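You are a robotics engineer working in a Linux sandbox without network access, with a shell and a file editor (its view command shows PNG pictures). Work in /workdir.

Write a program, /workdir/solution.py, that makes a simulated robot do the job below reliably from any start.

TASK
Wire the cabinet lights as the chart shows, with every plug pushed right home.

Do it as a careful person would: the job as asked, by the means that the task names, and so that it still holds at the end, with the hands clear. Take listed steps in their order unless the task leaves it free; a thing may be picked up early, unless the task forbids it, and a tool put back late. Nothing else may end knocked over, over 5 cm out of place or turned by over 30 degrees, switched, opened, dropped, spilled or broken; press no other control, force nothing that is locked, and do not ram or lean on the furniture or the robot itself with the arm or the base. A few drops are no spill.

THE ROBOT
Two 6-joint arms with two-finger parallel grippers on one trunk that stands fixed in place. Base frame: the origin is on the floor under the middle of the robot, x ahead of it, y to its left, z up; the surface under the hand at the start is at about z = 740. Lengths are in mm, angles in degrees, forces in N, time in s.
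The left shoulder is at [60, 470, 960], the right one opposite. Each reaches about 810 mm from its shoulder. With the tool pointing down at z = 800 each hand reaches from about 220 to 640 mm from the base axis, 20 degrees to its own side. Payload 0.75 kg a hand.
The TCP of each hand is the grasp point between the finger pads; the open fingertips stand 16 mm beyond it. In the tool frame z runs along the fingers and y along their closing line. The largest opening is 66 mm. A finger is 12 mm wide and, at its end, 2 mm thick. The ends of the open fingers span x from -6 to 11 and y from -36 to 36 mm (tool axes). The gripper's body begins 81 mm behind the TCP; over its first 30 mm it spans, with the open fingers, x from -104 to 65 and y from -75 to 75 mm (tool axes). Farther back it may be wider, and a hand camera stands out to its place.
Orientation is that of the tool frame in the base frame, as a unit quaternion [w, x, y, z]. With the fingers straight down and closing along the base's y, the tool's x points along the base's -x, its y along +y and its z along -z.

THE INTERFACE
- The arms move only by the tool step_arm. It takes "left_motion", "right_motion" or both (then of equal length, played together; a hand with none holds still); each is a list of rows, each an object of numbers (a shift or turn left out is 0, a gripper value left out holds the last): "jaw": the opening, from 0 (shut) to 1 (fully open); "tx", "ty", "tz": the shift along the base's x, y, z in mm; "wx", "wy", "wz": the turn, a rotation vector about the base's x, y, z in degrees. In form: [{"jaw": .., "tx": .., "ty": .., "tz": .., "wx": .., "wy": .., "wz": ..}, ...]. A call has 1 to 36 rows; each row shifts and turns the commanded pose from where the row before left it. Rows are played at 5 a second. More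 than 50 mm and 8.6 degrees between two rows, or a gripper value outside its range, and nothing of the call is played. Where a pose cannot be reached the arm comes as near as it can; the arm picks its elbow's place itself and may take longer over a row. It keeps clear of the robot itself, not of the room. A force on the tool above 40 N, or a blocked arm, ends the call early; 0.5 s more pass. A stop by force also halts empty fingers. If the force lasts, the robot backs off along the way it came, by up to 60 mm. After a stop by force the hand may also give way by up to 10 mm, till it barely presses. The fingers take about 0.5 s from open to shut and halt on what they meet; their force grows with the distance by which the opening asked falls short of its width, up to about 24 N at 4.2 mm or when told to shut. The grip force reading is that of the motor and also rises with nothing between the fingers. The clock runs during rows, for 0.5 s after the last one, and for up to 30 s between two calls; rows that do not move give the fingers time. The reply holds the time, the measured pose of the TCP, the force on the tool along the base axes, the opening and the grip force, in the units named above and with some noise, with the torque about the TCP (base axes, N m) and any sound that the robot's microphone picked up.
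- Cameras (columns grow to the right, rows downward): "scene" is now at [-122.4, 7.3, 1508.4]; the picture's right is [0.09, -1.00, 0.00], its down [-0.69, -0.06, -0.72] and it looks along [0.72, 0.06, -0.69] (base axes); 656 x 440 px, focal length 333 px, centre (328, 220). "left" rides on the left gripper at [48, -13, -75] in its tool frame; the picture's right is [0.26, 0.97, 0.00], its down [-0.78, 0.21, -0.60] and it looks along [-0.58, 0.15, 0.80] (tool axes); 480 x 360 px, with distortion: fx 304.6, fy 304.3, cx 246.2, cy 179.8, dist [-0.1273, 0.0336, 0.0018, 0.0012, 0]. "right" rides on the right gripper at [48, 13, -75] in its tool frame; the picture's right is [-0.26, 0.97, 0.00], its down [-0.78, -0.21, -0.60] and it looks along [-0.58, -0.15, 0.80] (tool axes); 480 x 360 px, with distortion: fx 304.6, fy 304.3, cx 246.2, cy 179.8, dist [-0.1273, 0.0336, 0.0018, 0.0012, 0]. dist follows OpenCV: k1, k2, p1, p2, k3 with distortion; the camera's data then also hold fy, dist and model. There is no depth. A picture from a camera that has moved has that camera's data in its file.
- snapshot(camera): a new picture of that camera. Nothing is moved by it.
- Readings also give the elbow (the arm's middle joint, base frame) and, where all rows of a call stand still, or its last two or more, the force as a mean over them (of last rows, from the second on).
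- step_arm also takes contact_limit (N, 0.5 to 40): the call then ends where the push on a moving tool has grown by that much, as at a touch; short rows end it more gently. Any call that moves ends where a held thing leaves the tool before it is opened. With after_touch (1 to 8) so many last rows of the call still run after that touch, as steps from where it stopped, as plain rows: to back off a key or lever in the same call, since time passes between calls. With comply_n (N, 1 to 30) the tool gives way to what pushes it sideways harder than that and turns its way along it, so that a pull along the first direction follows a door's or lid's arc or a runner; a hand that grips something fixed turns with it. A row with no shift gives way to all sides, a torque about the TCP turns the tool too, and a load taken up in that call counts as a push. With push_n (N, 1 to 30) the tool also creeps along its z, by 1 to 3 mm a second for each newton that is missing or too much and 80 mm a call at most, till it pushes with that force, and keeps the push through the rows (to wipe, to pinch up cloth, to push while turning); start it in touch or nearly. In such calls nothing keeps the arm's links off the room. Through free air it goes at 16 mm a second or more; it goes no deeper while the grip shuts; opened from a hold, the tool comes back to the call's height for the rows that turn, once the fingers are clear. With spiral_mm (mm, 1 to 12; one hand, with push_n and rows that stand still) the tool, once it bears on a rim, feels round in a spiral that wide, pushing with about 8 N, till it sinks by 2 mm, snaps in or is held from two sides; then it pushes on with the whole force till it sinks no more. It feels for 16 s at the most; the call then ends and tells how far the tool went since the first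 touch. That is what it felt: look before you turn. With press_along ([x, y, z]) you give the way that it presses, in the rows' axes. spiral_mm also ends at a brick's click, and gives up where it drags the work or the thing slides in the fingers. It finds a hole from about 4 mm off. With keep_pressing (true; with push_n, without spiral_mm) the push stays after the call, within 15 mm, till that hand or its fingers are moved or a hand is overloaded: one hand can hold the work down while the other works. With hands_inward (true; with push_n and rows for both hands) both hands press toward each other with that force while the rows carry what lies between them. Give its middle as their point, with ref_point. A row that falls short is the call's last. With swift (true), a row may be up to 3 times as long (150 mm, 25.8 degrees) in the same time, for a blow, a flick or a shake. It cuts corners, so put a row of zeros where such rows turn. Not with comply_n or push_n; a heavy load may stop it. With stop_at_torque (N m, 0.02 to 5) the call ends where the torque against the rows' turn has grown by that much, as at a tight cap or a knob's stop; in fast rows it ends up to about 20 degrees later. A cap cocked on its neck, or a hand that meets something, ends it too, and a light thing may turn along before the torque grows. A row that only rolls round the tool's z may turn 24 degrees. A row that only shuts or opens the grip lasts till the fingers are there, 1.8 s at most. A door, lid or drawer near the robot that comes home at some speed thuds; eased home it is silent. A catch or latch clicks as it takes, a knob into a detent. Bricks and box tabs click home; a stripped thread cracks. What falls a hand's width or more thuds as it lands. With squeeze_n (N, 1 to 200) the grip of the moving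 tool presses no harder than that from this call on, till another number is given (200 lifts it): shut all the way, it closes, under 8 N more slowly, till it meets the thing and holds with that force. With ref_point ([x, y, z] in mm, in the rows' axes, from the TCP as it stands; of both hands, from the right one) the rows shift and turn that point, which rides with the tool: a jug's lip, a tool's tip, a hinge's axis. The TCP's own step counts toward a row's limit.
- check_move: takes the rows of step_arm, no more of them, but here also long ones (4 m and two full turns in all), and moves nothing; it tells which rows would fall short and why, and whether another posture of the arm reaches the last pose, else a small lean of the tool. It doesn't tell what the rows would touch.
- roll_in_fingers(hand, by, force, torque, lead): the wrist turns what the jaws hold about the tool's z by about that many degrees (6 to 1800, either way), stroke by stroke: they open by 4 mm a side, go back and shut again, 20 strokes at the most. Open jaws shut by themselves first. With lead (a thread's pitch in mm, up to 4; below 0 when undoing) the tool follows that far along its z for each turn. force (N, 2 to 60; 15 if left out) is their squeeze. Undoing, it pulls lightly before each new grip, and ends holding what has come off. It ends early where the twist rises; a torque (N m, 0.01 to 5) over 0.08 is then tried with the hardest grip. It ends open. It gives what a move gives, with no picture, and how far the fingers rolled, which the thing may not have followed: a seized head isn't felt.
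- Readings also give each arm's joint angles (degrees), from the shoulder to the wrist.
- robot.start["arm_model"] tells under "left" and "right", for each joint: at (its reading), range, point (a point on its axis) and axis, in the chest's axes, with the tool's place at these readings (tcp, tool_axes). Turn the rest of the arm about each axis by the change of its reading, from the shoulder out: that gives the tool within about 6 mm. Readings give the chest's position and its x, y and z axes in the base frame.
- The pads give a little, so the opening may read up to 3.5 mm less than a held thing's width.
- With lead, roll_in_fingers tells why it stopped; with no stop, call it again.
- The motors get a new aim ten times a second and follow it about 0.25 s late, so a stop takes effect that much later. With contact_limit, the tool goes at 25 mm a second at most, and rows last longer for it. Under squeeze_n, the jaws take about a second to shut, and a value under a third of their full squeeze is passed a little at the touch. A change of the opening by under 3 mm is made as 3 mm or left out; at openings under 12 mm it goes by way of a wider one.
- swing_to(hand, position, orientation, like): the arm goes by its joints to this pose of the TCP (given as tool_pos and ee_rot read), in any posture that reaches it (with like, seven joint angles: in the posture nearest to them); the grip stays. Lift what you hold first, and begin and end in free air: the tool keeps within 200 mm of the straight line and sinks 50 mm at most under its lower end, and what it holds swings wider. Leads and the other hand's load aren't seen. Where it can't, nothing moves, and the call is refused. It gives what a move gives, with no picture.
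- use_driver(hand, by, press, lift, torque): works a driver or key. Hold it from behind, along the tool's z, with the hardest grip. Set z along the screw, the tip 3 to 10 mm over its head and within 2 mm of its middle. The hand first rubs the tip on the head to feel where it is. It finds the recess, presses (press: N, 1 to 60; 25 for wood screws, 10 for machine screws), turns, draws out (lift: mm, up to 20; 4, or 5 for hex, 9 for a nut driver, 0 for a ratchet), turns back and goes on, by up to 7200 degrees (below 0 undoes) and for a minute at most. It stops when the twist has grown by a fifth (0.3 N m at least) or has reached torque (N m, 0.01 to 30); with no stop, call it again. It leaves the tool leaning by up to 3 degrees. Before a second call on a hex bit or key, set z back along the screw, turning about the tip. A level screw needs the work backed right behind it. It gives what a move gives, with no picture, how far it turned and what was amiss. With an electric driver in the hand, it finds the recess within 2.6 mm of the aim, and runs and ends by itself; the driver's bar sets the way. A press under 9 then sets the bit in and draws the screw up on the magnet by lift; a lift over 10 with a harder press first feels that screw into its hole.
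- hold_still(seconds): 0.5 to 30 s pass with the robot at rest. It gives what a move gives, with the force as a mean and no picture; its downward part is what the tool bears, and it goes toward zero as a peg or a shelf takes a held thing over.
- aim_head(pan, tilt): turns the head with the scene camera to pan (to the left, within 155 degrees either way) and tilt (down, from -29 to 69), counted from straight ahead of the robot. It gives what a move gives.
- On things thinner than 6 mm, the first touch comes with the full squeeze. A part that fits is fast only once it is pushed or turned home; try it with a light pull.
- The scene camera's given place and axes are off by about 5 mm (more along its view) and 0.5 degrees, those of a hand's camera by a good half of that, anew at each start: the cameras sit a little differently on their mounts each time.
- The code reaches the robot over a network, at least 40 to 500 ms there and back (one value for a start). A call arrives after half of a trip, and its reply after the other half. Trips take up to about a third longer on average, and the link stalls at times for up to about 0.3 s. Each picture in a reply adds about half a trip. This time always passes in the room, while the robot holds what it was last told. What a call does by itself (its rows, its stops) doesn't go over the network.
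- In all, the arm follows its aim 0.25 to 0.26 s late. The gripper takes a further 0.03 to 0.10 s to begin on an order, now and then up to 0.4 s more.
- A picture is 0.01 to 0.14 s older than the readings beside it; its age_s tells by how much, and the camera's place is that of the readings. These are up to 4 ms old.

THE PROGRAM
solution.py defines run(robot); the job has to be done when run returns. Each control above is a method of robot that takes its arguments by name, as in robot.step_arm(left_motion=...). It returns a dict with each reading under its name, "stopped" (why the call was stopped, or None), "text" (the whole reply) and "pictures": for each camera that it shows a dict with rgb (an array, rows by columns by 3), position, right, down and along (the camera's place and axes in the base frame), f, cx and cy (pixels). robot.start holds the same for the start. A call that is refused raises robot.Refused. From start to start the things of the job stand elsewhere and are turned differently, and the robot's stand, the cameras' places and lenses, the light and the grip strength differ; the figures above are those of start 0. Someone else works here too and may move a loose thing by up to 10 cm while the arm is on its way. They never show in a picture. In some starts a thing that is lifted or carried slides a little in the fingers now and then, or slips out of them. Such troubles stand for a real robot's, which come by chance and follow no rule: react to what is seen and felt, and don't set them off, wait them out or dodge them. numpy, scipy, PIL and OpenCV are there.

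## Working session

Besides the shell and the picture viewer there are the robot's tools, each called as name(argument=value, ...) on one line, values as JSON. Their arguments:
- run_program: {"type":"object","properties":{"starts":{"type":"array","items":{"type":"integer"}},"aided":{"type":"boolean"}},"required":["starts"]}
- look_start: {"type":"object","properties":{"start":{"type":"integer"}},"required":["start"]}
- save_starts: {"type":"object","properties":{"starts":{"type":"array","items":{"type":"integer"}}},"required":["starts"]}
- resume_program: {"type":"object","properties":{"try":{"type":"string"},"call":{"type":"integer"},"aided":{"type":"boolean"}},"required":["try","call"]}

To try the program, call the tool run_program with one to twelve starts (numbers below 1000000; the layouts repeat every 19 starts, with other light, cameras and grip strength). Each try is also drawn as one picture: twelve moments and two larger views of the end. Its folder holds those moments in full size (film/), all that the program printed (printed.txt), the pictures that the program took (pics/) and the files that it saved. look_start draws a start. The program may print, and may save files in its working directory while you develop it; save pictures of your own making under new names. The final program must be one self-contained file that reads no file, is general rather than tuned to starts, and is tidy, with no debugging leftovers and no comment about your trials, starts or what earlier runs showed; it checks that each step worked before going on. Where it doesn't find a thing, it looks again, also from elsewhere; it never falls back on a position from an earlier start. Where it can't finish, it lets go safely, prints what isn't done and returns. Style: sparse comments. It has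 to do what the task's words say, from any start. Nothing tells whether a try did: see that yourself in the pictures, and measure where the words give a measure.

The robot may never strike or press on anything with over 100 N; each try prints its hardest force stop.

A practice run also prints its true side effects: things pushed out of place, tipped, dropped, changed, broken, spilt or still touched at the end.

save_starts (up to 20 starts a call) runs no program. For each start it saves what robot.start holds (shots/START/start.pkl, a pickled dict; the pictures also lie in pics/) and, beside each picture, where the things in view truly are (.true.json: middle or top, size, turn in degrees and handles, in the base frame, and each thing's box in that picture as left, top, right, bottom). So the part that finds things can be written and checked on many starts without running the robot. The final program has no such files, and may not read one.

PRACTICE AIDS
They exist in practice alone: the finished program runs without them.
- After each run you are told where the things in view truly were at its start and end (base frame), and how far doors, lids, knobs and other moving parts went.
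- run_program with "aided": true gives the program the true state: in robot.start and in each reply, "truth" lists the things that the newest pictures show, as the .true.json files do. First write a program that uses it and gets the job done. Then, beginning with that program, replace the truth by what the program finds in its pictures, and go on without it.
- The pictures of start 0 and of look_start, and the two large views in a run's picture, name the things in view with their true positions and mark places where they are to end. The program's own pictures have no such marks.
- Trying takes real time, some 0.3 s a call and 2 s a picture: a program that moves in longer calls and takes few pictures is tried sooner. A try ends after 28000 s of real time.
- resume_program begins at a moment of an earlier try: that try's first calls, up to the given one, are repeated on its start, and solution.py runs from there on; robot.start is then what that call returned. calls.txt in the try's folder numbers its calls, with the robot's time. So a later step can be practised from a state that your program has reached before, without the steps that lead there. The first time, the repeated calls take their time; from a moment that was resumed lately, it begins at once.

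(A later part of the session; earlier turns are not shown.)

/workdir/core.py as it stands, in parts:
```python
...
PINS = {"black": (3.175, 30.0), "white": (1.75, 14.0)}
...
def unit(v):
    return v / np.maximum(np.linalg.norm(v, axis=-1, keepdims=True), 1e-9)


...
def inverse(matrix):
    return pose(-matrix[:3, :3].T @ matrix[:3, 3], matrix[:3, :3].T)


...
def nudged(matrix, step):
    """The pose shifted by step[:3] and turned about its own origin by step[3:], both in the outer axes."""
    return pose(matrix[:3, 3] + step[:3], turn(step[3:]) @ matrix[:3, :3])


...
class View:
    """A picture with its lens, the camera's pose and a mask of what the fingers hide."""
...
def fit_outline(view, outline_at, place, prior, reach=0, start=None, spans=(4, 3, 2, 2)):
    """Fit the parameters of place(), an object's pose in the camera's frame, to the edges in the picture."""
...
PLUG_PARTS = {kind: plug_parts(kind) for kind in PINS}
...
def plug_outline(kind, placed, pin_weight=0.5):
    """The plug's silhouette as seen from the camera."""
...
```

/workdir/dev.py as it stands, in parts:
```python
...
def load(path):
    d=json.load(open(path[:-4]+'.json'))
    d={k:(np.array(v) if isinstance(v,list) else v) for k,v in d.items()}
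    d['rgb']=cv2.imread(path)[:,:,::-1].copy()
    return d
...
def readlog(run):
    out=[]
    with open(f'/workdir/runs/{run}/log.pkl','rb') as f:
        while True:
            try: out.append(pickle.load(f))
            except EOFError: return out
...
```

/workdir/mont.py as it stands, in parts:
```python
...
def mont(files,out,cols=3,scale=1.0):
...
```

```bash
cd /workdir; cat src/c_arm.py; cat exp2.py; cat logwrap.py dev.py mont.py
```

```text
ROW_KEYS = ("tx", "ty", "tz", "wx", "wy", "wz")
JOINTS = [0, 1, 3, 4, 5, 6]
FULL_OPENING = 66.0


def read_pose(reply, side):
    w, x, y, z = reply[side + "_ee_rot"]
    return pose(reply[side + "_tool_pos"], Rotation.from_quat([x, y, z, w]).as_matrix())


class Arm:
    """One arm with its camera. It learns from the pictures where the hand truly is, and moves it against friction."""

    def __init__(self, robot, side, base):
        self.robot, self.side, self.base = robot, side, base
        self.model = robot.start["arm_model"][side]
        self.chest = base @ pose(robot.start["chest position"], np.array(robot.start["chest axes"]).T)
        self.reply = robot.start
        self.mount = None
        # Errors of the readings: six joint offsets, then a pose error that wanders as the arm moves.
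        self.errors = np.zeros(12)
        self.doubt = np.diag(np.r_[[0.7] * 3, [3.0] * 3, [12.0] * 3, [1.5] * 3] ** 2)
        self.last_fix = None
        # Each joint stays put until its aim is a band away; slack is where the aim stands within that band.
        self.band = np.array([0.3, 0.8, 0.38, 0.2, 0.2, 0.15])
        self.slack = np.zeros(6)

    @property
    def reading(self):
        return self.base @ read_pose(self.reply, self.side)

    @property
    def angles(self):
        return np.array(self.reply[self.side + "_joint angles"])[JOINTS]

    @property
    def opening(self):
        return self.reply[self.side + "_opening"]

    @property
    def force(self):
        return self.base[:3, :3] @ self.reply.get(self.side + "_mean force", self.reply[self.side + "_ft_force"])

    @property
    def pose(self):
        return nudged(self.reading, self.error_map() @ self.errors)

    def chain(self, angles):
        """The tool's pose at these joint angles, and its motion for one degree of each joint."""
        frame, axes, points = self.chest, [], []
        for joint, angle in zip(JOINTS, angles):
            axis, point = unit(np.array(self.model["axis"][joint])), np.array(self.model["point"][joint])
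            axes.append(frame[:3, :3] @ axis)
            points.append(carry(frame, point))
            rotation = turn(axis * (angle - self.model["at"][joint]))
            frame = frame @ pose(point - rotation @ point, rotation)
        tool = frame @ pose(self.model["tcp"], Rotation.from_matrix(np.array(self.model["tool_axes"]).T).as_matrix())
        return tool, np.c_[np.radians(np.cross(axes, tool[:3, 3] - np.array(points))), axes].T

    @property
    def jacobian(self):
        return self.chain(self.angles)[1]

    def error_map(self):
        return np.c_[self.jacobian, np.eye(6)]

    def stretch(self, goal):
        """How far the wrist would be from the shoulder with the hand at the goal."""
        wrist = carry(nudged(goal, -self.error_map() @ self.errors), -200 * Z)
        return np.linalg.norm(wrist - carry(self.chest, self.model["point"][1]))

    def play(self, steps, opening=None, rest=2, **options):
        """Play rows of pose steps, given in the panel's axes."""
        before, jacobian = self.angles, self.jacobian
        to_base = self.base[:3, :3].T
        rows = [dict(zip(ROW_KEYS, map(float, np.r_[to_base @ step[:3], to_base @ step[3:]]))) for step in steps]
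        rows += [{"tx": 0.0} for _ in range(rest)]
        if opening is not None:
            rows[0]["jaw"] = float(opening / FULL_OPENING)
        self.reply = self.robot.step_arm(**{self.side + "_motion": rows}, **options)
        moved = self.angles - before
        asked = np.linalg.lstsq((jacobian + self.jacobian) / 2, sum(steps, np.zeros(6)), rcond=1e-3)[0]
        slack = np.where(abs(moved) > 0.25, self.band * np.sign(moved), self.slack + asked - moved)
        self.slack = np.clip(slack, -self.band, self.band)
        return self.reply

    def steps_for(self, change, pace=30.0):
        count = int(max(1, np.ceil(np.linalg.norm(change[:3]) / pace), np.ceil(np.linalg.norm(change[3:]) / 6)))
        return [change / count] * count

    def take_up(self, change):
        """The extra step that brings each joint's aim to the edge of its band, ready for this motion."""
        jacobian = self.jacobian
        wanted = np.linalg.lstsq(jacobian, change, rcond=1e-3)[0]
        edge = np.where(abs(wanted) > 0.02, self.band * np.sign(wanted), self.slack)
        return jacobian @ (edge - self.slack)

    def move(self, goal, opening=None, pace=30.0, rest=3, **options):
        change = offset(self.pose, goal)
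        steps = self.steps_for(change, pace)
        steps[0] = steps[0] + self.take_up(change)
        return self.play(steps, opening, rest, **options)

    def settle(self, goal, within=0.6, opening=None, tries=5):
        """Move until the hand is at the goal."""
        for _ in range(tries):
            self.move(goal, opening)
            miss = offset(self.pose, goal)
            if np.linalg.norm(miss[:3]) < within and np.linalg.norm(miss[3:]) < within:
                return True
        return False

    def jaws(self, opening, rest=5, **options):
        return self.play([], opening, rest, **options)

    def look(self):
        view = View(self.robot.snapshot(camera=self.side)["pictures"][self.side])
        return self.register(view)

    def register(self, view):
        if self.mount is None:
            self.mount = self.find_mount(view)
        hide_fingers(view, self.mount, self.opening)
        view.camera = self.pose @ self.mount
        return view

    def find_mount(self, view):
        """The camera's true place on the gripper, from where the open fingers show in its picture."""
        given = inverse(read_pose(self.reply, self.side)) @ view.camera
        outline = finger_outline(self.opening)
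        fit = fit_outline(view, lambda _: outline, lambda shift: inverse(pose(shift) @ given),
                          np.eye(3) * 16.0, reach=24, spans=(10, 7, 5, 3, 2, 2))
        if fit.share < 0.5:
            raise Trouble(f"the {self.side} camera does not show its fingers")
        return pose(fit.values) @ given

    def fix(self, view):
        """Correct the hand's pose by the boxes in the view; tells whether they were recognised."""
        first, doubt = self.last_fix is None, self.doubt.copy()
        if not first:
            travel = offset(self.last_fix, self.reading)
            way = np.linalg.norm(travel[:3]) / 100 + np.linalg.norm(travel[3:]) / 12
            doubt[6:, 6:] += np.diag(np.repeat([0.7 + 1.2 * way, 0.15 + 0.4 * way], 3) ** 2)
        mapping, guess = self.error_map(), self.pose
        prior = mapping @ doubt @ mapping.T

        def place(error):
            return inverse(nudged(guess, error) @ self.mount)

        if first:
            start = offset(guess, match_row(view, 50, np.arange(-9, 9.1, 1.5))[0] @ inverse(self.mount))
            fit = fit_outline(view, panel_outline, place, prior, 4, start, spans=(8, 6, 5, 4, 3, 3, 2, 2))
        else:
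            fit = fit_outline(view, panel_outline, place, prior, reach=12)
        if fit.support < (80 if first else 15) or fit.share < 0.55:
            return False
        gain = doubt @ mapping.T @ np.linalg.inv(prior)
        self.errors = self.errors + gain @ fit.values
        self.errors[6:] += offset(self.pose, nudged(guess, fit.values))
        self.doubt = doubt - gain @ (prior - fit.covariance) @ gain.T
        self.last_fix = self.reading
        view.camera = self.pose @ self.mount
        return True


def find_panel(picture):
    """The robot's base in the panel frame, from a picture of the scene camera, or None."""
    view = View(picture)
    given = view.camera
    view.camera = pose((-380, 0, -PANEL_Z)) @ given
    camera, likeness = match_row(view, 300, np.arange(-24, 25, 2.0))
    if likeness < 0.35:
        return None
    view.camera = camera
    view.camera, _ = match_row(view, 20, np.arange(-1.5, 1.6, 0.25))
    return view.camera @ inverse(given)


np.set_printoptions(precision=2,suppress=True,linewidth=200)
def dbg(view,name,items):
    im=cv2.resize(view.rgb[:,:,::-1].astype(np.uint8),None,fx=2,fy=2,interpolation=cv2.INTER_CUBIC)
    for outline,placed in items:
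        px=view.pixels(carry(placed,outline.point))
        for u,s in zip(px,view.shows(px)):
            if s: cv2.circle(im,tuple(((u*2+.5)*16).astype(int)),14,(0,0,255),-1,cv2.LINE_AA,4)
    cv2.imwrite(name+'.png',im)
def truth(o,B):
    return [(t['name'][0],np.round(carry(B,t['centre']),1).tolist(),t.get('yaw'),t.get('tilt')) for t in o['truth'] if 'plug' in t['name']]
def fit_lying(view,kind,guess,reach=12):
    place=lambda v: inverse(view.camera)@nudged(guess,np.array([v[0],v[1],v[2],0,0,v[3]]))
    f=fit_outline(view,lambda T:plug_outline(kind,T),place,np.diag([10.,10,1.5,10])**2,reach)
    return view.camera@place(f.values),f
def fit_held(arm,view,kind,held):
    place=lambda v: inverse(arm.mount)@nudged(held,np.array([v[0],v[1],v[2],0,v[3],v[4]]))
    f=fit_outline(view,lambda T:plug_outline(kind,T),place,np.diag([2.,.5,2,3,.5])**2,6)
    return arm.mount@place(f.values),f
PITCH=12
def grasp_pose(plug,pitch,lift=0,back=0):
    h=hand_pose((0,0,0),pitch,heading(plug))
    h[:3,3]=carry(plug,(-2-back,0,0))+Z*(-6.5+1+5*np.sin(np.radians(pitch))+lift)-h[:3,:3]@[3,0,16.2]
    return h
def pick(a,kind,plug,tag):
    a.move(grasp_pose(plug,PITCH,90),36)
    for lift,back in((40,5),(8,0)):
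        a.settle(grasp_pose(plug,PITCH,lift,back),1.5)
        v=a.look();plug,f=fit_lying(v,kind,plug,20);print('plug',plug[:3,3],heading(plug),f.share)
        T=inverse(v.camera)@plug;dbg(v,f'{tag}_lie{lift}',[(plug_outline(kind,T),T)])
    g=grasp_pose(plug,PITCH);a.settle(g,.7,24);print('at',offset(g,a.pose),a.force)
    a.jaws(0,7);print('closed',a.opening,a.reply[a.side+'_grasp_force'],offset(g,a.pose))
    held=inverse(a.pose)@plug;held[1,3]=0
    held[:3,:3]=hand_pose((0,0,0),PITCH)[:3,:3].T
    v=a.look();h2,f=fit_held(a,v,kind,held);print('held',held[:3,3],offset(held,h2),f.share)
    T=inverse(a.mount)@h2;dbg(v,f'{tag}_held0',[(plug_outline(kind,T),T)])
    return h2
def put(a,kind,held,sock,tag):
    def at(x,z=0,y=SOCKETS[sock]): return pose((x-13-PINS[kind][1],y,SOCKET_Z+z))@inverse(held)
    def tip(): return carry(a.pose@held,(13+PINS[kind][1],0,0))-[0,SOCKETS[sock],SOCKET_Z]
    def see(n):
        nonlocal held
        v=a.look();h2,f=fit_held(a,v,kind,held);T=inverse(a.mount)@h2;items=[(plug_outline(kind,T),T)];c=v.clear.copy();hide_plug(v,kind,T)
        p=a.pose;ok=a.fix(v);print(n,'held',offset(held,h2),round(f.share,2),'fix',ok,offset(p,a.pose));held=h2
        T=inverse(v.camera);v.clear=c;dbg(v,f'{tag}_{n}',items+[(panel_outline(T),T)]);print('  tip',tip(),offset(at(0),a.pose)[3:])
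    a.move(nudged(a.pose,np.r_[-10,0,50,0,0,0]))
    a.move(at(10,60),pace=15);see('high')
    o=a.robot.snapshot(camera='scene');print(truth(o,a.base))
    a.move(at(-8,40));a.settle(at(-8,0),1);see('near')
    print(a.settle(at(-3,0),.4),tip());see('close')
    print(a.settle(at(-3,0),.4),tip())
    L=PINS[kind][1]
    for x in [2,6,L/2+3,L,L+3,L+6,L+9]:
        if x<=L: a.move(at(x),pace=3)
        else: a.play([np.r_[3.,0,0,0,0,0]],rest=3)
        print('push',x,tip(),offset(at(0),a.pose)[3:],a.force,np.array(a.reply[a.side+'_moment']),a.reply['stopped'],[l for l in a.reply['text'].split('\n') if 'sound' in l or 'heard' in l])
        if x in(6,L,L+9): see(f'in{int(x)}')
    a.play([np.r_[-9.,0,0,0,0,0]],rest=3);print('relaxed',tip(),a.force)
    a.jaws(26);a.look()
    a.move(nudged(a.pose,np.r_[-10,0,70,0,0,0]));a.look()
    o=a.robot.snapshot(camera='scene');print(truth(o,a.base))
def run(robot):
    robot=_Log(robot)
    B=find_panel(robot.start['pictures']['scene'])
    L,R=Arm(robot,'left',B),Arm(robot,'right',B)
    for a in(L,R): a.register(View(robot.start['pictures'][a.side]))
    R.move(hand_pose((20,-400,260)))
    L.move(hand_pose((0,160,130),PITCH));print(L.fix(L.look()),offset(L.reading,L.pose))
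    held=pick(L,'black',pose((212,320,6.5)),'a')
    put(L,'black',held,'driver OUT','a')
    L.move(hand_pose((0,60,130),PITCH),66);print(L.fix(L.look()),offset(L.reading,L.pose))
    held=pick(L,'white',pose((212,30,6.5)),'b')
    put(L,'white',held,'lamp A','b')
    L.move(hand_pose((60,0,200),0),66);L.look()

class _Log:
    def __init__(s, r):
        import pickle
        s._r = r; s.start = r.start; s.Refused = r.Refused; s._f = open('log.pkl', 'wb'); s._p = pickle
        s._p.dump(('start', {}, r.start), s._f)
    def __getattr__(s, name):
        def call(**k):
            o = getattr(s._r, name)(**k)
            s._p.dump((name, k, o), s._f); s._f.flush()
            return o
        return call
import json,cv2,numpy as np,glob,pickle
from scipy.spatial.transform import Rotation as Rot
def load(path):
    d=json.load(open(path[:-4]+'.json'))
    d={k:(np.array(v) if isinstance(v,list) else v) for k,v in d.items()}
    d['rgb']=cv2.imread(path)[:,:,::-1].copy()
    return d
def pose(d):
    R=Rot.from_matrix(np.c_[d['right'],d['down'],d['along']]).as_matrix()
    return R,np.array(d['position'],float)
def proj(d,P,Rt=None):
    R,t=Rt if Rt is not None else pose(d)
    q=(P-t)@R
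    x=q[...,0]/q[...,2];y=q[...,1]/q[...,2]
    if 'dist' in d:
        k1,k2,p1,p2,k3=d['dist'];r2=x*x+y*y;k=1+k1*r2+k2*r2*r2
        x,y=x*k+2*p1*x*y+p2*(r2+2*x*x),y*k+p1*(r2+2*y*y)+2*p2*x*y
    return np.stack([d['f']*x+d['cx'],d.get('fy',d['f'])*y+d['cy']],-1)
def top(d,z,x0,x1,y0,y1,s=2,Rt=None):
    xs=np.arange(x1,x0,-1/s);ys=np.arange(y1,y0,-1/s)
    X,Y=np.meshgrid(xs,ys,indexing='ij')
    uv=proj(d,np.stack([X,Y,0*X+z],-1),Rt).astype(np.float32)
    return cv2.remap(d['rgb'][:,:,::-1],uv[...,0],uv[...,1],cv2.INTER_CUBIC)
def grid(im,x1,y1,s,step=20):
    im=im.copy()
    for y in range(-1000,1000,step):
        c=int((y1-y)*s)
        if 0<=c<im.shape[1]:
            cv2.line(im,(c,0),(c,8),(0,0,255),1)
            if y%(2*step)==0: cv2.putText(im,str(y),(c-10,20),0,0.4,(0,0,255),1)
    for x in range(-1000,1000,step):
        r=int((x1-x)*s)
        if 0<=r<im.shape[0]:
            cv2.line(im,(0,r),(8,r),(0,0,255),1);cv2.putText(im,str(x),(10,r+4),0,0.4,(0,0,255),1)
    return im
def readlog(run):
    out=[]
    with open(f'/workdir/runs/{run}/log.pkl','rb') as f:
        while True:
            try: out.append(pickle.load(f))
            except EOFError: return out
def quat(q): return Rot.from_quat([q[1],q[2],q[3],q[0]])
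J6=[0,1,3,4,5,6]
def fk(m,q):
    R=np.eye(3);t=np.zeros(3);ax=[];pt=[]
    for j in J6:
        a=np.array(m['axis'][j]);a=a/np.linalg.norm(a);p=np.array(m['point'][j])
        ax.append(R@a);pt.append(R@p+t)
        r=Rot.from_rotvec(a*np.radians(q[j]-m['at'][j])).as_matrix()
        t=t+R@(p-r@p);R=R@r
    P=R@np.array(m['tcp'])+t
    J=np.array([np.r_[np.cross(a,P-p)*np.pi/180,a] for a,p in zip(ax,pt)]).T
    return P+[0,0,960],R@np.array(m['tool_axes']).T,J
import sys,cv2,glob,numpy as np,os
def mont(files,out,cols=3,scale=1.0):
    ims=[]
    for f in files:
        im=cv2.imread(f) if isinstance(f,str) else f
        if scale!=1: im=cv2.resize(im,None,fx=scale,fy=scale,interpolation=cv2.INTER_CUBIC if scale>1 else cv2.INTER_AREA)
        if isinstance(f,str): cv2.putText(im,os.path.basename(f)[:-4],(4,14),0,0.5,(0,255,255),1)
        ims.append(im)
    H=max(i.shape[0] for i in ims);W=max(i.shape[1] for i in ims)
    rows=(len(ims)+cols-1)//cols
    o=np.zeros((rows*H,cols*W,3),np.uint8)
    for k,i in enumerate(ims): o[k//cols*H:k//cols*H+i.shape[0],k%cols*W:k%cols*W+i.shape[1]]=i
    cv2.imwrite(out,o)
if __name__=='__main__':
    mont(sys.argv[4:],sys.argv[1],int(sys.argv[2]),float(sys.argv[3]))
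```

```bash
cd /workdir; ls runs/004_start0 runs/004_start0/film runs/004_start0/pics | head -100; cat runs/004_start0/printed.txt | cut -c1-220; cat shots/0/pics/*scene*.true.json | head -c 3000; ls shots/0/pics
```

```text
runs/004_start0:
a_close.png
a_held0.png
a_high.png
a_in30.png
a_in39.png
a_in6.png
a_lie40.png
a_lie8.png
a_near.png
b_close.png
b_held0.png
b_high.png
b_in14.png
b_in23.png
b_in6.png
b_lie40.png
b_lie8.png
b_near.png
calls.txt
film
film.png
log.pkl
pics
printed.txt
solution.py

runs/004_start0/film:
00_0s.png
01_18s.png
02_30s.png
03_42s.png
04_53s.png
05_72s.png
06_79s.png
07_97s.png
08_109s.png
09_123s.png
10_139s.png
11_154s.png

runs/004_start0/pics:
000_left.json
000_left.png
000_right.json
000_right.png
000_scene.json
000_scene.png
004_left.json
004_left.png
013_left.json
013_left.png
020_left.json
020_left.png
029_left.json
029_left.png
033_left.json
033_left.png
034_scene.json
034_scene.png
037_left.json
037_left.png
045_left.json
045_left.png
054_left.json
054_left.png
058_left.json
058_left.png
063_left.json
063_left.png
066_left.json
066_left.png
069_left.json
069_left.png
070_scene.json
070_scene.png
072_left.json
072_left.png
076_left.json
076_left.png
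083_left.json
083_left.png
092_left.json
092_left.png
096_left.json
096_left.png
097_scene.json
097_scene.png
105_left.json
105_left.png
112_left.json
112_left.png
121_left.json
121_left.png
125_left.json
125_left.png
129_left.json
129_left.png
133_left.json
133_left.png
True [15.38 -4.89 -1.79  1.43  0.78  2.35]
plug [216.53 323.95   3.1 ] 0.5254021868175927 0.6178141598428999
plug [217.57 324.48   1.88] -0.07964443525272678 0.8331595806425895
at [ 1.05 -0.22  2.37  0.07 -0.3  -0.28] [-2.59  1.26 22.02]
closed 12.1 24.2 [ 1.37 -1.11  2.66  0.34 -0.65 -0.72]
held [ 2.19  0.   14.55] [-0.32  0.68 -0.16  0.   -1.07 -0.11] 0.8413766663672219
high held [ 0.23 -0.08 -0.52 -0.    0.24 -0.1 ] 0.94 fix True [ 0.14  0.18 -0.02 -0.14  0.16 -0.22]
  tip [15.02  0.34 77.34] [ 0.86 -1.86 -0.36]
[('b', [-32.0, 258.0, 92.0], -90.0, 91), ('b', [182.0, 227.0, 6.0], 72.0, 90), ('b', [212.0, 183.0, 6.0], -90.0, 90), ('b', [212.0, 103.0, 6.0], -90.0, 90), ('w', [204.0, 38.0, 6.0], -90.0, 90), ('w', [204.0, -42.0, 6.0]
near held [-0.06  0.07  0.23 -0.   -0.42  0.  ] 0.87 fix True [-0.41 -0.38 -0.17  0.17 -0.23 -0.08]
  tip [-8.6  -0.55 -0.44] [-0.06 -0.71  0.06]
False [-1.93  1.57 -0.36]
close held [-0.04 -0.03  0.04 -0.   -0.03  0.15] 0.94 fix True [-0.13  0.2  -0.29  0.    0.04 -0.04]
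  tip [-2.02  1.59 -0.7 ] [-0.21  0.44  0.19]
False [-5.45 -0.64 -0.51]
push 2 [ 4.01  1.07 -0.36] [-0.1  -0.28  0.32] [-5.47  2.35  3.54] [0.11 0.07 0.03] None []
push 6 [ 4.39 -0.01 -0.86] [-0.31  0.47 -0.16] [-5.99  3.33  1.07] [-0.19 -0.12 -0.06] None []
in6 held [ 0.07 -0.01 -0.15  0.    0.21  0.07] 0.82 fix True [-0.24  0.1   0.17  0.01  0.01 -0.01]
  tip [ 4.05  0.02 -0.73] [-0.29  0.69 -0.25]
push 18.0 [14.89  1.12 -2.34] [ 0.42  0.47 -0.41] [-13.1    1.74   3.63] [-0.25 -0.1  -0.04] None []
push 30.0 [23.32  1.22 -4.22] [0.58 0.82 0.3 ] [-22.33   4.6    8.56] [-0.16 -0.16 -0.05] None []
in30 held [-0.07  0.23  0.73 -0.   -2.55  0.08] 0.71 fix True [-0.42 -0.5  -0.16 -0.   -0.07  0.04]
  tip [23.1   0.92 -3.12] [ 0.6  -1.8   0.25]
push 33.0 [23.41  0.99 -3.38] [ 0.84 -1.56  0.15] [-25.17   4.52   8.35] [-0.16 -0.12 -0.07] None []
push 36.0 [23.76  1.09 -4.03] [ 0.83 -1.09  0.16] [-31.66   4.91  13.86] [-0.21  0.04 -0.03] None []
push 39.0 [24.41  1.52 -4.52] [ 0.95 -0.97  0.16] [-34.82   4.48  17.24] [-0.18  0.17 -0.03] None []
in39 held [ 0.46  0.12 -0.13 -0.   -1.5   0.03] 0.69 fix True [-0.07 -0.47 -0.12 -0.02  0.01  0.01]
  tip [23.82  1.13 -3.47] [ 0.94 -2.46  0.13]
relaxed [23.9   1.43 -3.45] [-16.43  -1.14  16.24]
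[('b', [-23.0, 258.0, 13.0], -90.0, 91), ('b', [170.0, 229.0, 6.0], 63.0, 90), ('b', [212.0, 183.0, 6.0], -90.0, 90), ('b', [212.0, 103.0, 6.0], -90.0, 90), ('w', [204.0, 38.0, 6.0], -90.0, 90), ('w', [204.0, -42.0, 6.0]
True [14.86 -4.96 -1.74  1.57  0.02  2.49]
plug [214.28  31.04   5.09] -0.1941897868709397 0.8448561815659523
plug [214.75  31.21   5.08] -0.04534618374481036 0.8343301247504527
at [-1.13  1.6  -0.19  0.32  0.08 -0.04] [13.65 -9.57 -1.19]
closed 12.1 23.7 [-3.93  1.   -0.08  0.35  0.77 -0.26]
held [-3.93  0.   12.94] [ 2.05  0.32  0.06 -0.   -0.55 -0.23] 0.6973271632006665
high held [ 0.87 -0.23 -0.75 -0.   -1.32 -0.21] 0.66 fix True [ 0.29  0.27 -0.31 -0.07  0.09  0.04]
  tip [16.81 -2.1  80.99] [ 0.2  -2.89 -0.01]
[('b', [-23.0, 258.0, 13.0], -90.0, 91), ('b', [212.0, 103.0, 6.0], -90.0, 90), ('w', [-19.0, 66.0, 93.0], -90.0, 92), ('w', [183.0, -51.0, 9.0], 79.0, 88), ('w', [204.0, -107.0, 6.0], -90.0, 90), ('w', [204.0, -187.0, 6
near held [-0.38 -0.02  0.31  0.    2.04 -0.01] 0.74 fix True [-0.24  0.13 -0.38  0.11 -0.09 -0.26]
  tip [-7.73  1.61 -1.65] [0.16 2.21 0.16]
False [-1.52 -0.51  0.51]
close held [-0.15  0.18  0.05  0.   -0.6   0.33] 0.6 fix True [ 0.24 -0.2   0.38  0.05  0.02 -0.14]
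  tip [-1.13 -0.75  1.15] [-0.2  -0.37 -0.46]
False [-4.05  1.15 -0.3 ]
push 2 [ 1.98 -1.56  0.65] [-0.47 -0.25 -0.03] [-5.43  5.04  3.58] [0.11 0.06 0.03] None []
push 6 [ 4.37  0.12 -1.  ] [0.21 0.46 0.16] [-7.04  5.47  2.67] [-0.23 -0.06 -0.08] None []
in6 held [-0.06 -0.   -0.05 -0.    1.84 -0.12] 0.74 fix True [-0.46  0.13 -0.18 -0.04 -0.05 -0.07]
  tip [ 3.95  0.26 -1.96] [0.15 2.24 0.22]
push 10.0 [ 5.42  0.4  -1.61] [ 0.29  0.32 -0.23] [-2.05 -3.35 -3.07] [0.2  0.31 0.19] None []
push 14.0 [ 9.99  0.28 -2.11] [ 0.62  0.33 -0.07] [-17.21  10.37   4.92] [-0.22  0.01  0.09] None []
in14 held [ 0.06  0.07 -0.02  0.    0.12 -0.08] 0.7 fix True [-0.17 -0.03  0.23 -0.22 -0.04  0.12]
  tip [ 9.76  0.38 -1.9 ] [0.38 0.4  0.13]
push 17.0 [10.51  0.48 -1.79] [0.48 0.54 0.26] [-21.21  12.89   9.07] [-0.15 -0.07  0.13] None []
push 20.0 [10.71  0.2  -2.06] [0.73 0.88 0.18] [-25.    15.55  10.88] [-0.16 -0.06  0.13] None []
push 23.0 [11.06 -0.01 -2.53] [ 0.76  1.   -0.05] [-28.27  16.43  13.19] [-0.12  0.    0.1 ] None []
in23 held [ 0.32  0.01 -0.49 -0.   -0.83 -0.16] 0.65 fix True [-0.43 -0.14 -0.07 -0.05  0.02  0.03]
  tip [10.22 -0.07 -1.81] [0.67 0.19 0.13]
relaxed [10.19 -0.04 -1.86] [-14.79   2.26  13.18]
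[('b', [-23.0, 258.0, 13.0], -90.0, 91), ('b', [212.0, 103.0, 6.0], -90.0, 90), ('w', [-26.0, 68.0, 14.0], -89.0, 89), ('w', [133.0, -58.0, 6.0], -78.0, 90), ('w', [204.0, -107.0, 6.0], -90.0, 90), ('w', [204.0, -187.0, 
{"time_s": 0.0, "things": [{"name": "black lead", "centre": [463.0, 350.0, 761.0], "corners": [[435.0, 399.0, 760.0], [431.0, 305.0, 760.0], [531.0, 310.0, 764.0], [531.0, 390.0, 764.0]], "top_z": 765.0, "box": [210, 240, 251, 270]}, {"name": "black plug", "centre": [562.0, 390.0, 764.0], "size": [13.0, 13.0, 66.0], "yaw": -90.0, "tilt": 90, "foot_top_z": [758.0, 771.0], "box": [223, 225, 232, 240]}, {"name": "black plug", "centre": [562.0, 310.0, 764.0], "size": [13.0, 13.0, 66.0], "yaw": -90.0, "tilt": 90, "foot_top_z": [758.0, 771.0], "box": [249, 226, 256, 242]}, {"name": "black lead", "centre": [463.0, 205.0, 761.0], "corners": [[435.0, 254.0, 760.0], [431.0, 160.0, 760.0], [531.0, 165.0, 764.0], [531.0, 245.0, 764.0]], "top_z": 765.0, "box": [260, 243, 301, 277]}, {"name": "black plug", "centre": [562.0, 245.0, 764.0], "size": [13.0, 13.0, 66.0], "yaw": -90.0, "tilt": 90, "foot_top_z": [758.0, 771.0], "box": [270, 227, 277, 243]}, {"name": "black plug", "centre": [562.0, 165.0, 764.0], "size": [13.0, 13.0, 66.0], "yaw": -90.0, "tilt": 90, "foot_top_z": [758.0, 771.0], "box": [296, 229, 302, 246]}, {"name": "white lead", "centre": [463.0, 60.0, 761.0], "corners": [[435.0, 109.0, 760.0], [431.0, 15.0, 760.0], [531.0, 20.0, 764.0], [531.0, 100.0, 764.0]], "top_z": 765.0, "box": [310, 246, 351, 280]}, {"name": "white plug", "centre": [554.0, 100.0, 764.0], "size": [13.0, 13.0, 50.0], "yaw": -90.0, "tilt": 90, "foot_top_z": [758.0, 771.0], "box": [318, 234, 323, 247]}, {"name": "white plug", "centre": [554.0, 20.0, 764.0], "size": [13.0, 13.0, 50.0], "yaw":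 -90.0, "tilt": 90, "foot_top_z": [758.0, 771.0], "box": [345, 236, 349, 248]}, {"name": "white lead", "centre": [463.0, -85.0, 761.0], "corners": [[435.0, -36.0, 760.0], [432.0, -130.0, 760.0], [531.0, -125.0, 764.0], [531.0, -45.0, 764.0]], "top_z": 765.0, "box": [362, 249, 404, 284]}, {"name": "white plug", "centre": [554.0, -45.0, 764.0], "size": [13.0, 13.0, 50.0], "yaw": -90.0, "tilt": 90, "foot_top_z": [758.0, 771.0], "box": [366, 237, 371, 249]}, {"name": "white plug", "centre": [554.0, -125.0, 764.0], "size": [13.0, 13.0, 50.0], "yaw": -90.0, "tilt": 90, "foot_top_z": [758.0, 771.0], "box": [393, 239, 398, 251]}, {"name": "white lead", "centre": [463.0, -230.0, 761.0], "corners": [[435.0, -181.0, 760.0], [432.0, -275.0, 760.0], [531.0, -270.0, 764.0], [531.0, -190.0, 764.0]], "top_z": 765.0, "box": [415, 252, 457, 286]}, {"name": "white plug", "centre": [554.0, -190.0, 764.0], "size": [13.0, 13.0, 50.0], "yaw": -90.0, "tilt": 90, "foot_top_z": [758.0, 771.0]}, {"name": "white plug", "centre": [554.0, -270.0, 764.0], "size": [13.0, 13.0, 50.0], "yaw": -90.0, "tilt": 90, "foot_top_z": [758.0, 771.0], "box": [442, 242, 449, 254]}, {"name": "light panel", "centre": [403.0, 60.0, 762.0], "size": [724.0, 395.0, 44.0], "yaw": -90.0, "tilt": 0, "foot_top_z": [740.0, 784.0], "box": [170, 225, 485, 367]}]}000_left.json
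000_left.png
000_left.true.json
000_right.json
000_right.png
000_right.true.json
000_scene.json
000_scene.png
000_scene.true.json
```

View /workdir/start0/pics/000_scene.png

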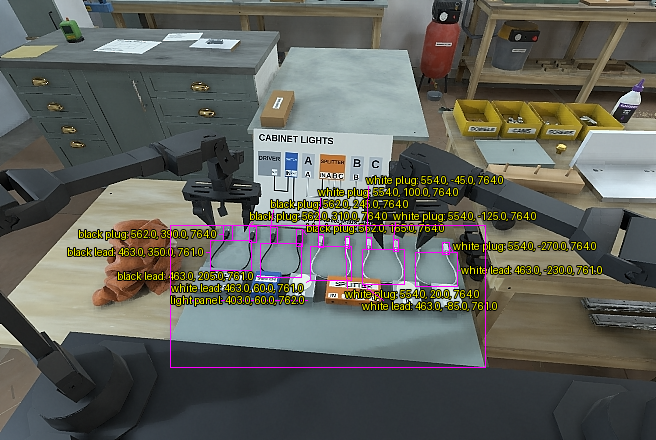

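```bash
cd /workdir; r=runs/004_start0; python3 mont.py v/m.png 2 0.8 $r/a_lie8.png $r/a_near.png $r/a_in39.png $r/b_lie8.png $r/b_near.png $r/b_in23.png
```

```text
(no output)
```

View /workdir/v/m.png

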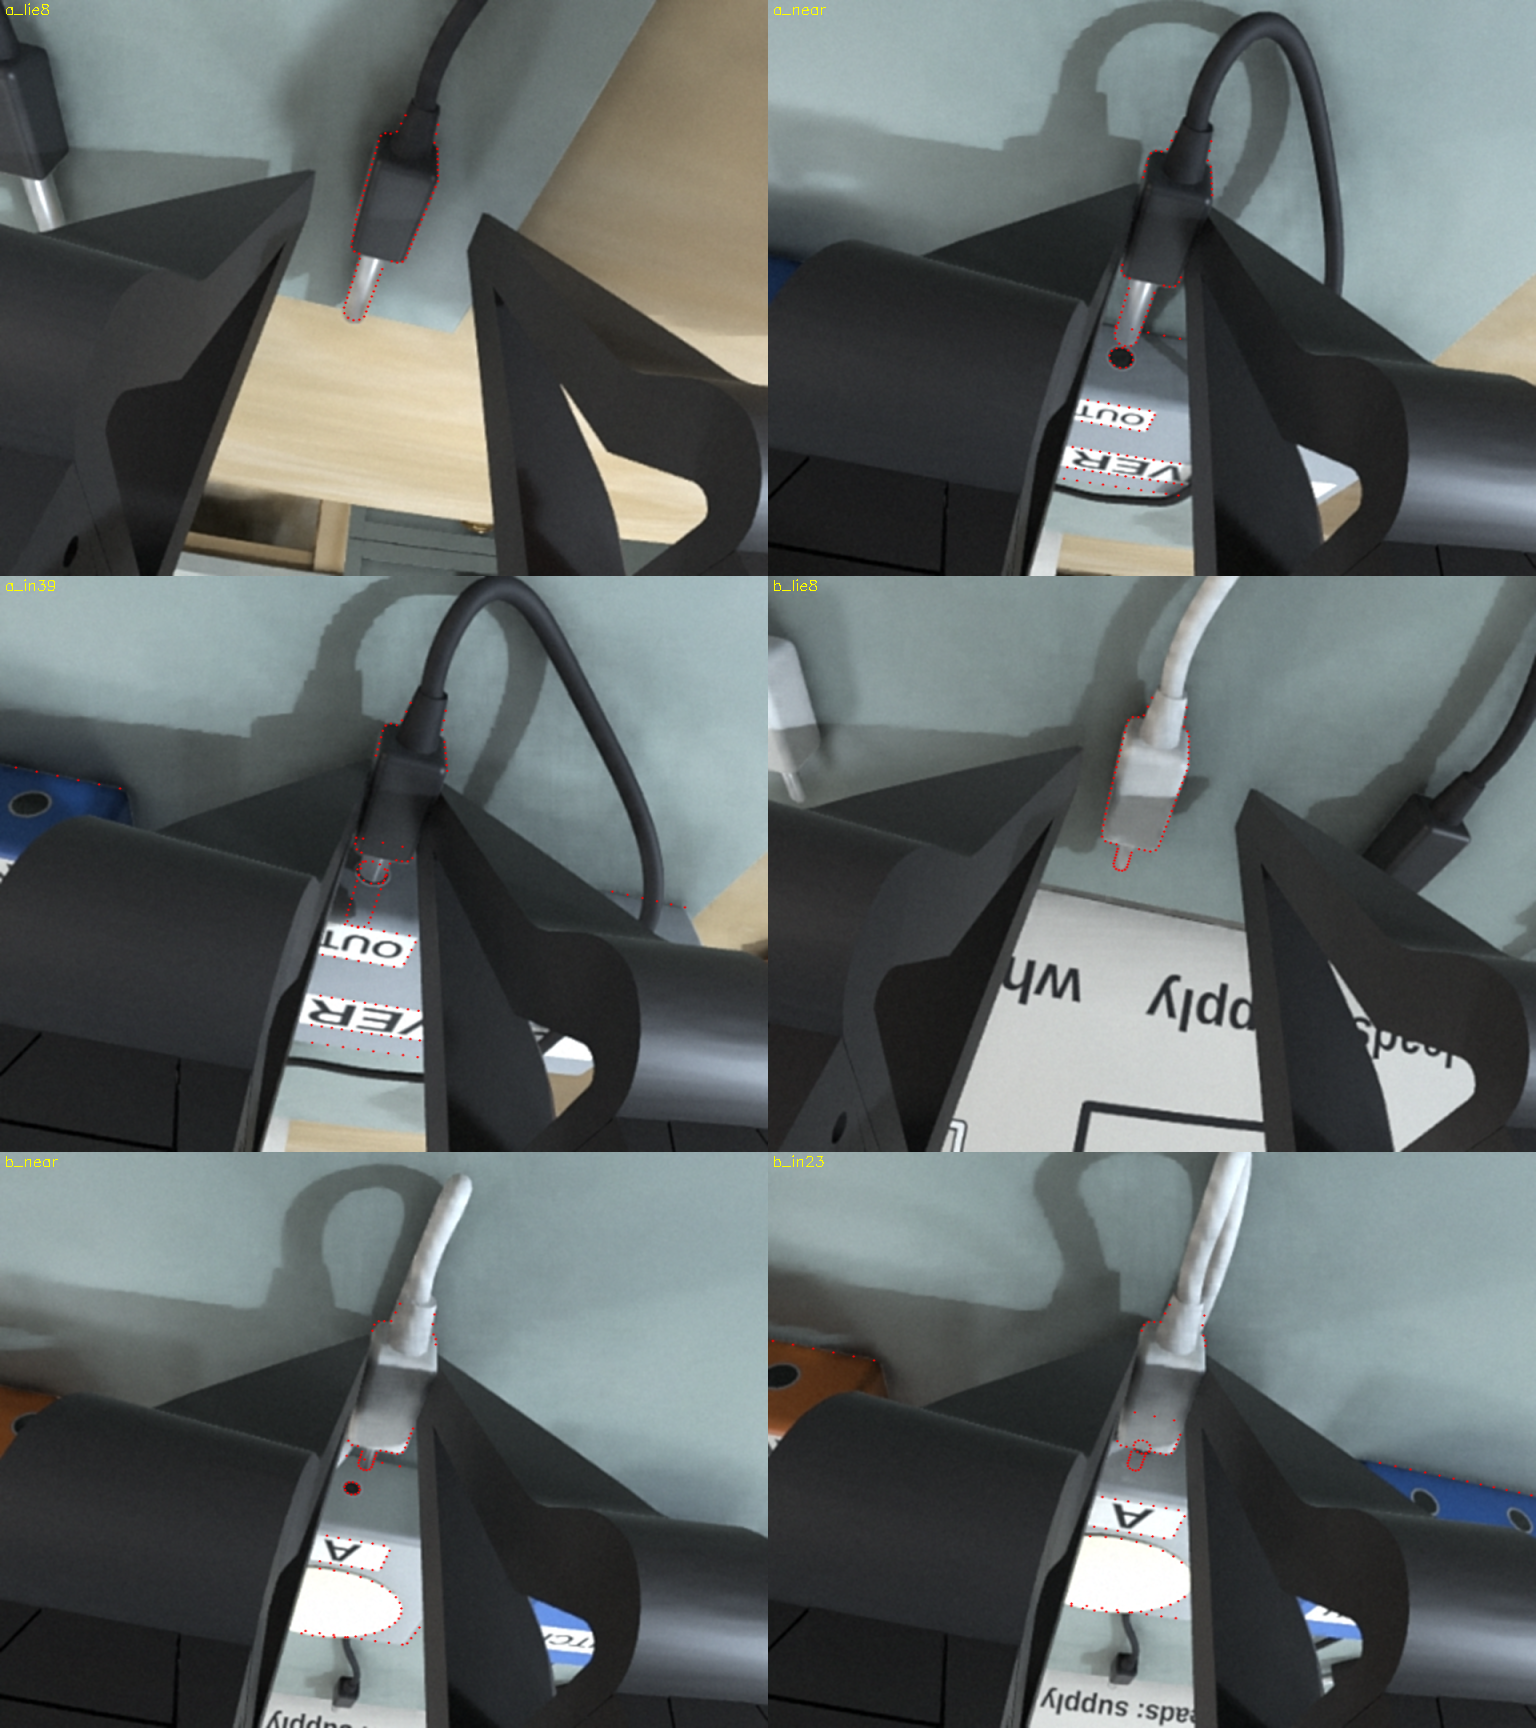

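```bash
cd /workdir; cat > z1.py <<'E'
import cv2,numpy as np
from mont import mont
r='runs/004_start0/pics/'
ims=[]
for f,(x,y) in (('020_left',(200,50)),('083_left',(190,70)),('013_left',(200,60)),('076_left',(200,60))):
    im=cv2.imread(r+f+'.png')[y:y+160,x:x+100].astype(np.float32)
    im=(np.clip(im/255,0,1)**0.6*255).astype(np.uint8)
    ims.append(cv2.resize(im,None,fx=5,fy=5,interpolation=cv2.INTER_CUBIC))
mont(ims,'v/m.png',4)
E
python3 z1.py
```

```text
(no output)
```

View /workdir/v/m.png

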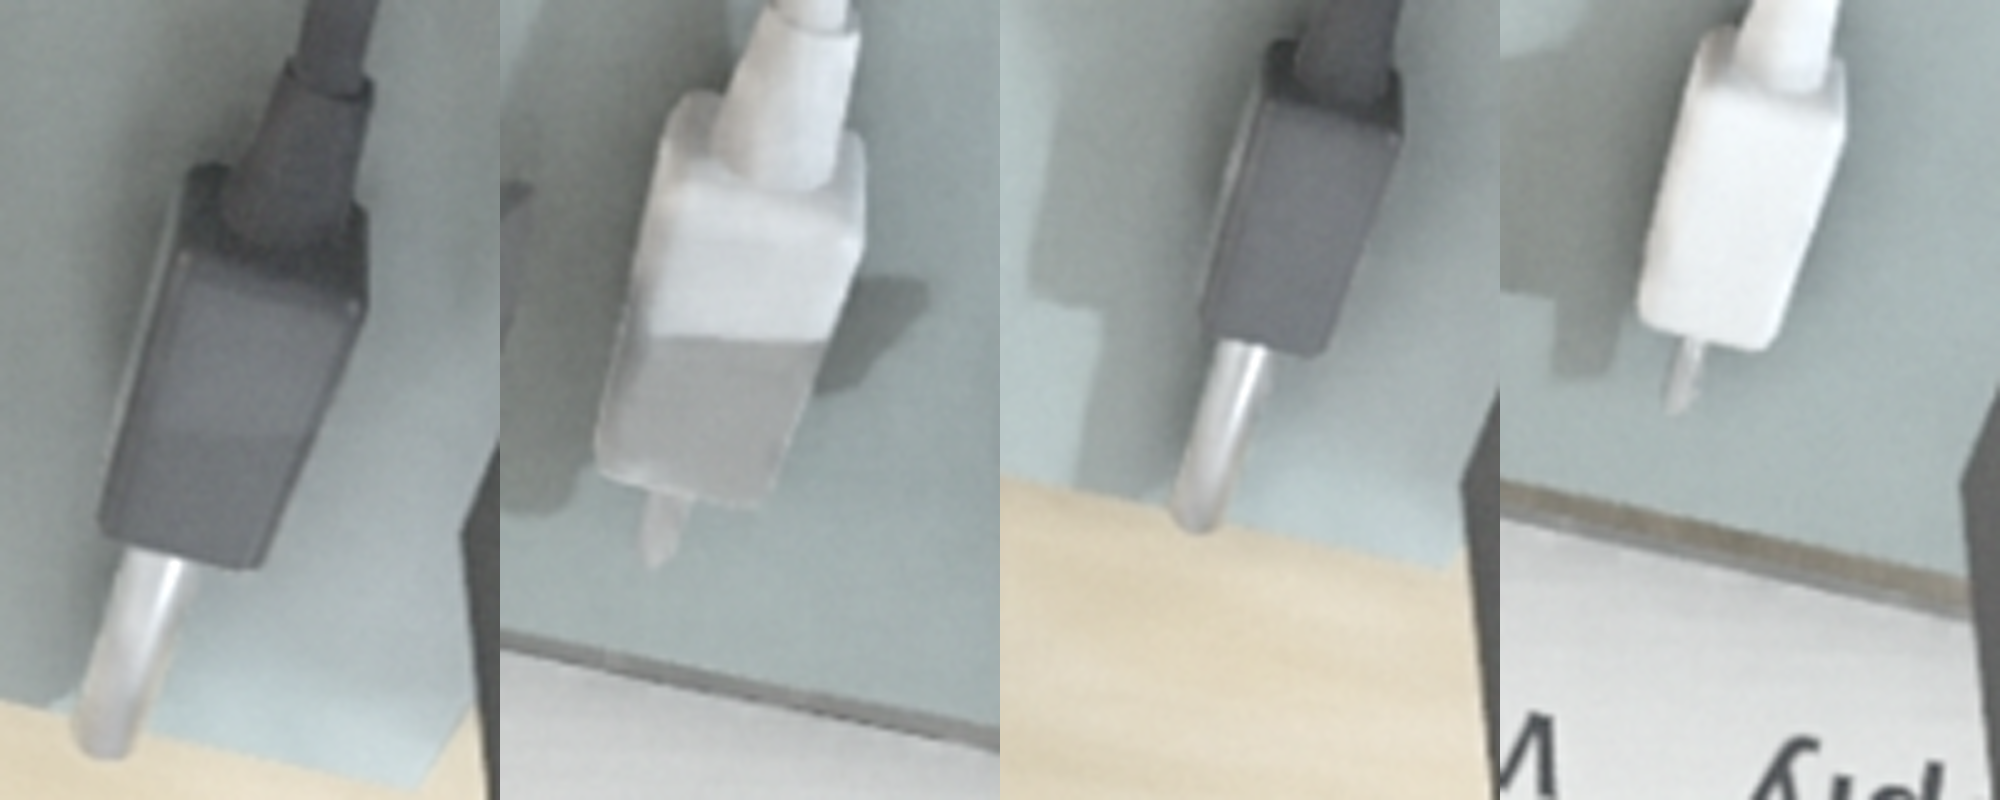

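```bash
cd /workdir; cat > replay.py <<'E'
from dev import readlog
class Replay:
    class Refused(Exception): pass
    def __init__(s,run):
        s.log=readlog(run);s.start=s.log[0][2];s.i=0
    def __getattr__(s,name):
        def call(**k):
            s.i+=1
            n,kk,o=s.log[s.i]
            assert n==name,(n,name,s.i)
            return o
        return call
E
cat > z2.py <<'E'
import pickle,copy,io,contextlib
from replay import Replay
src=open('runs/004_start0/solution.py').read()
g={};exec(src,g)
g['_Log']=lambda r:r
store={}
def dbg(view,name,items): store[name]=(dict(rgb=view.rgb,focal=view.focal,centre=view.centre,dist=view.dist,camera=view.camera.copy(),clear=view.clear.copy()),items[0][1])
g['dbg']=dbg
with contextlib.redirect_stdout(io.StringIO()): g['run'](Replay('004_start0'))
pickle.dump(store,open('views4.pkl','wb'));print(list(store))
E
python3 z2.py
cat > z3.py <<'E'
import pickle
from core import *
import core
from scipy.optimize import least_squares
np.set_printoptions(precision=2,suppress=True,linewidth=200)
S=pickle.load(open('views4.pkl','rb'))
def mk(d,gamma):
    v=View.__new__(View);v.__dict__.update(d);v.rgb=(255*(d['rgb']/255)**gamma).astype(np.float32);return v
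def parts(kind,L,W,H,rd,b0,b1,pr,pl):
    front=L/2
    def rings(*sections):
        angles = np.linspace(0, 2 * np.pi, 24, endpoint=False)
        return np.array([(x, r * np.cos(a), r * np.sin(a)) for x, r in sections for a in angles])
    signs = np.array([(a, b, c) for a in (1, -1) for b in (1, -1) for c in (1, -1)])
    cor = np.array([front, W / 2, H / 2]) - rd
    rounding = rd * unit(np.array([X, Y, Z, X + Y, Y + Z, X + Z,X+Y+Z]))
    body = (signs[:, None] * (cor + rounding)).reshape(-1, 3)
    return body,rings((-front,b0),(-front-10,b1)),rings((front,pr),(front+pl-.4*pr,pr),(front+pl,.6*pr))
for gamma in (1,1.5,2.2):
  for rd in (1.3,2,2.6):
    out=[]
    for n in ('a_lie40','a_lie8','b_lie40','b_lie8'):
        kind='black' if n[0]=='a' else 'white'
        core.PLUG_PARTS[kind]=parts(kind,26,13,13,rd,4.6,3.0,*PINS[kind])
        v=mk(S[n][0],gamma);guess=v.camera@S[n][1]
        place=lambda p: inverse(v.camera)@nudged(guess,np.array([p[0],p[1],p[2],0,0,p[3]]))
        f=fit_outline(v,lambda T:plug_outline(kind,T),place,np.diag([10.,10,10,10])**2,0,spans=(3,3,2,2,2))
        P=v.camera@place(f.values);out.append(f'{P[:3,3]} {f.share:.2f}')
    print(gamma,rd,*out)
E
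python3 z3.py
```

```text
['a_lie40', 'a_lie8', 'a_held0', 'a_high', 'a_near', 'a_close', 'a_in6', 'a_in30', 'a_in39', 'b_lie40', 'b_lie8', 'b_held0', 'b_high', 'b_near', 'b_close', 'b_in6', 'b_in14', 'b_in23']
1 1.3 [221.24 325.28  -3.4 ] 0.77 [218.06 324.61   1.28] 0.84 [215.12  31.17   4.  ] 0.89 [214.76  31.21   5.07] 0.82
1 2 [220.73 325.15  -2.07] 0.74 [217.14 324.45   2.75] 0.81 [213.75  30.97   6.19] 0.84 [213.39  31.06   6.75] 0.78
1 2.6 [219.52 324.89  -0.04] 0.75 [216.3  324.37   3.73] 0.75 [212.26  30.75   8.48] 0.76 [212.22  30.94   8.13] 0.77
1.5 1.3 [221.72 325.4   -3.9 ] 0.74 [218.25 324.66   1.15] 0.84 [215.41  31.24   3.58] 0.89 [214.92  31.24   4.87] 0.81
1.5 2 [220.81 325.19  -2.17] 0.74 [217.52 324.55   2.45] 0.81 [214.    31.03   5.79] 0.86 [213.5   31.08   6.63] 0.77
1.5 2.6 [219.71 324.95  -0.23] 0.71 [217.1 324.5   3.3] 0.76 [212.54  30.82   8.04] 0.76 [212.33  30.96   8.  ] 0.76
2.2 1.3 [221.66 325.4   -3.66] 0.56 [218.5  324.73   0.98] 0.72 [215.8   31.33   2.97] 0.88 [215.16  31.29   4.59] 0.74
2.2 2 [220.44 325.15  -1.63] 0.56 [217.58 324.58   2.45] 0.70 [214.37  31.12   5.21] 0.82 [213.71  31.12   6.38] 0.72
2.2 2.6 [219.33 324.91   0.31] 0.55 [216.93 324.5    3.45] 0.70 [213.01  30.92   7.34] 0.74 [212.5   30.98   7.81] 0.70
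```

```bash
cd /workdir; sed -n 50,72p runs/004_start0/calls.txt | cut -c1-200; python3 -c "
from dev import *
L=readlog('004_start0')
print(L[65][0],L[65][1]);print(L[65][2]['text']);print(L[65][2].keys())
"
```

```text
50 73.0 s step_arm
51 73.2 s snapshot
52 74.8 s step_arm
53 76.4 s step_arm
54 76.5 s snapshot
55 78.4 s step_arm
56 78.6 s snapshot
57 78.8 s snapshot
58 81.4 s step_arm
59 81.6 s snapshot
60 84.3 s step_arm
61 85.9 s step_arm
62 86.0 s snapshot
63 87.8 s step_arm
64 89.2 s step_arm
65 90.6 s step_arm
66 92.1 s step_arm
67 93.5 s step_arm
68 93.6 s snapshot
69 95.2 s step_arm
70 96.6 s step_arm
71 98.0 s step_arm
72 99.5 s step_arm
step_arm {'left_motion': [{'tx': 9.485539157043625, 'ty': 3.322904708738367, 'tz': 19.897190850852105, 'wx': -1.491137061083886, 'wy': -1.1546892660424557, 'wz': 0.6309030625308896}, {'tx': 0.0}, {'tx': 0.0}, {'tx': 0.0}]}
time_s: 90.6
left_tool_pos: [548.2, 100.8, 780.0]
left_ee_rot: [0.105, 0.021, 0.994, -0.012]
left_ft_force: [11.5, -9.2, -2.0]
left_mean force: [11.51, -9.91, -2.37]
left_moment: [0.15, 0.12, 0.02]
left_opening: 36.0
left_grasp_force: 0.0
left_joint angles: [39.2, 59.4, 0.0, 47.3, -7.1, 63.1, 39.4]
left_elbow: [284.1, 287.8, 1061.8]
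right_tool_pos: [372.1, -341.7, 1027.1]
right_ee_rot: [0.002, 0.003, 1.0, 0.006]
right_ft_force: [0.2, 0.8, 0.8]
right_mean force: [0.35, 0.33, -0.04]
right_moment: [0.03, -0.01, -0.01]
right_opening: 66.0
right_grasp_force: 0.1
right_joint angles: [21.9, -4.1, 0.0, 101.1, 0.6, 82.5, 22.3]
right_elbow: [94.9, -456.3, 1263.1]
left joints allow a turn about the tool's z of: [210.0, -130.0]
chest position: [0.0, 0.2, 960.1]
chest axes: [[1.0, 0.0, 0.0], [0.0, 1.0, 0.0], [0.0, 0.0, 1.0]]
head pan, tilt: [5.0, 43.7]
dict_keys(['stopped', 'text', 'time_s', 'left_tool_pos', 'left_ee_rot', 'left_ft_force', 'left_mean force', 'left_moment', 'left_opening', 'left_grasp_force', 'left_joint angles', 'left_elbow', 'right_tool_pos', 'right_ee_rot', 'right_ft_force', 'right_mean force', 'right_moment', 'right_opening', 'right_grasp_force', 'right_joint angles', 'right_elbow', "left joints allow a turn about the tool's z of", 'chest position', 'chest axes', 'head pan, tilt', 'truth', 'pictures'])
```

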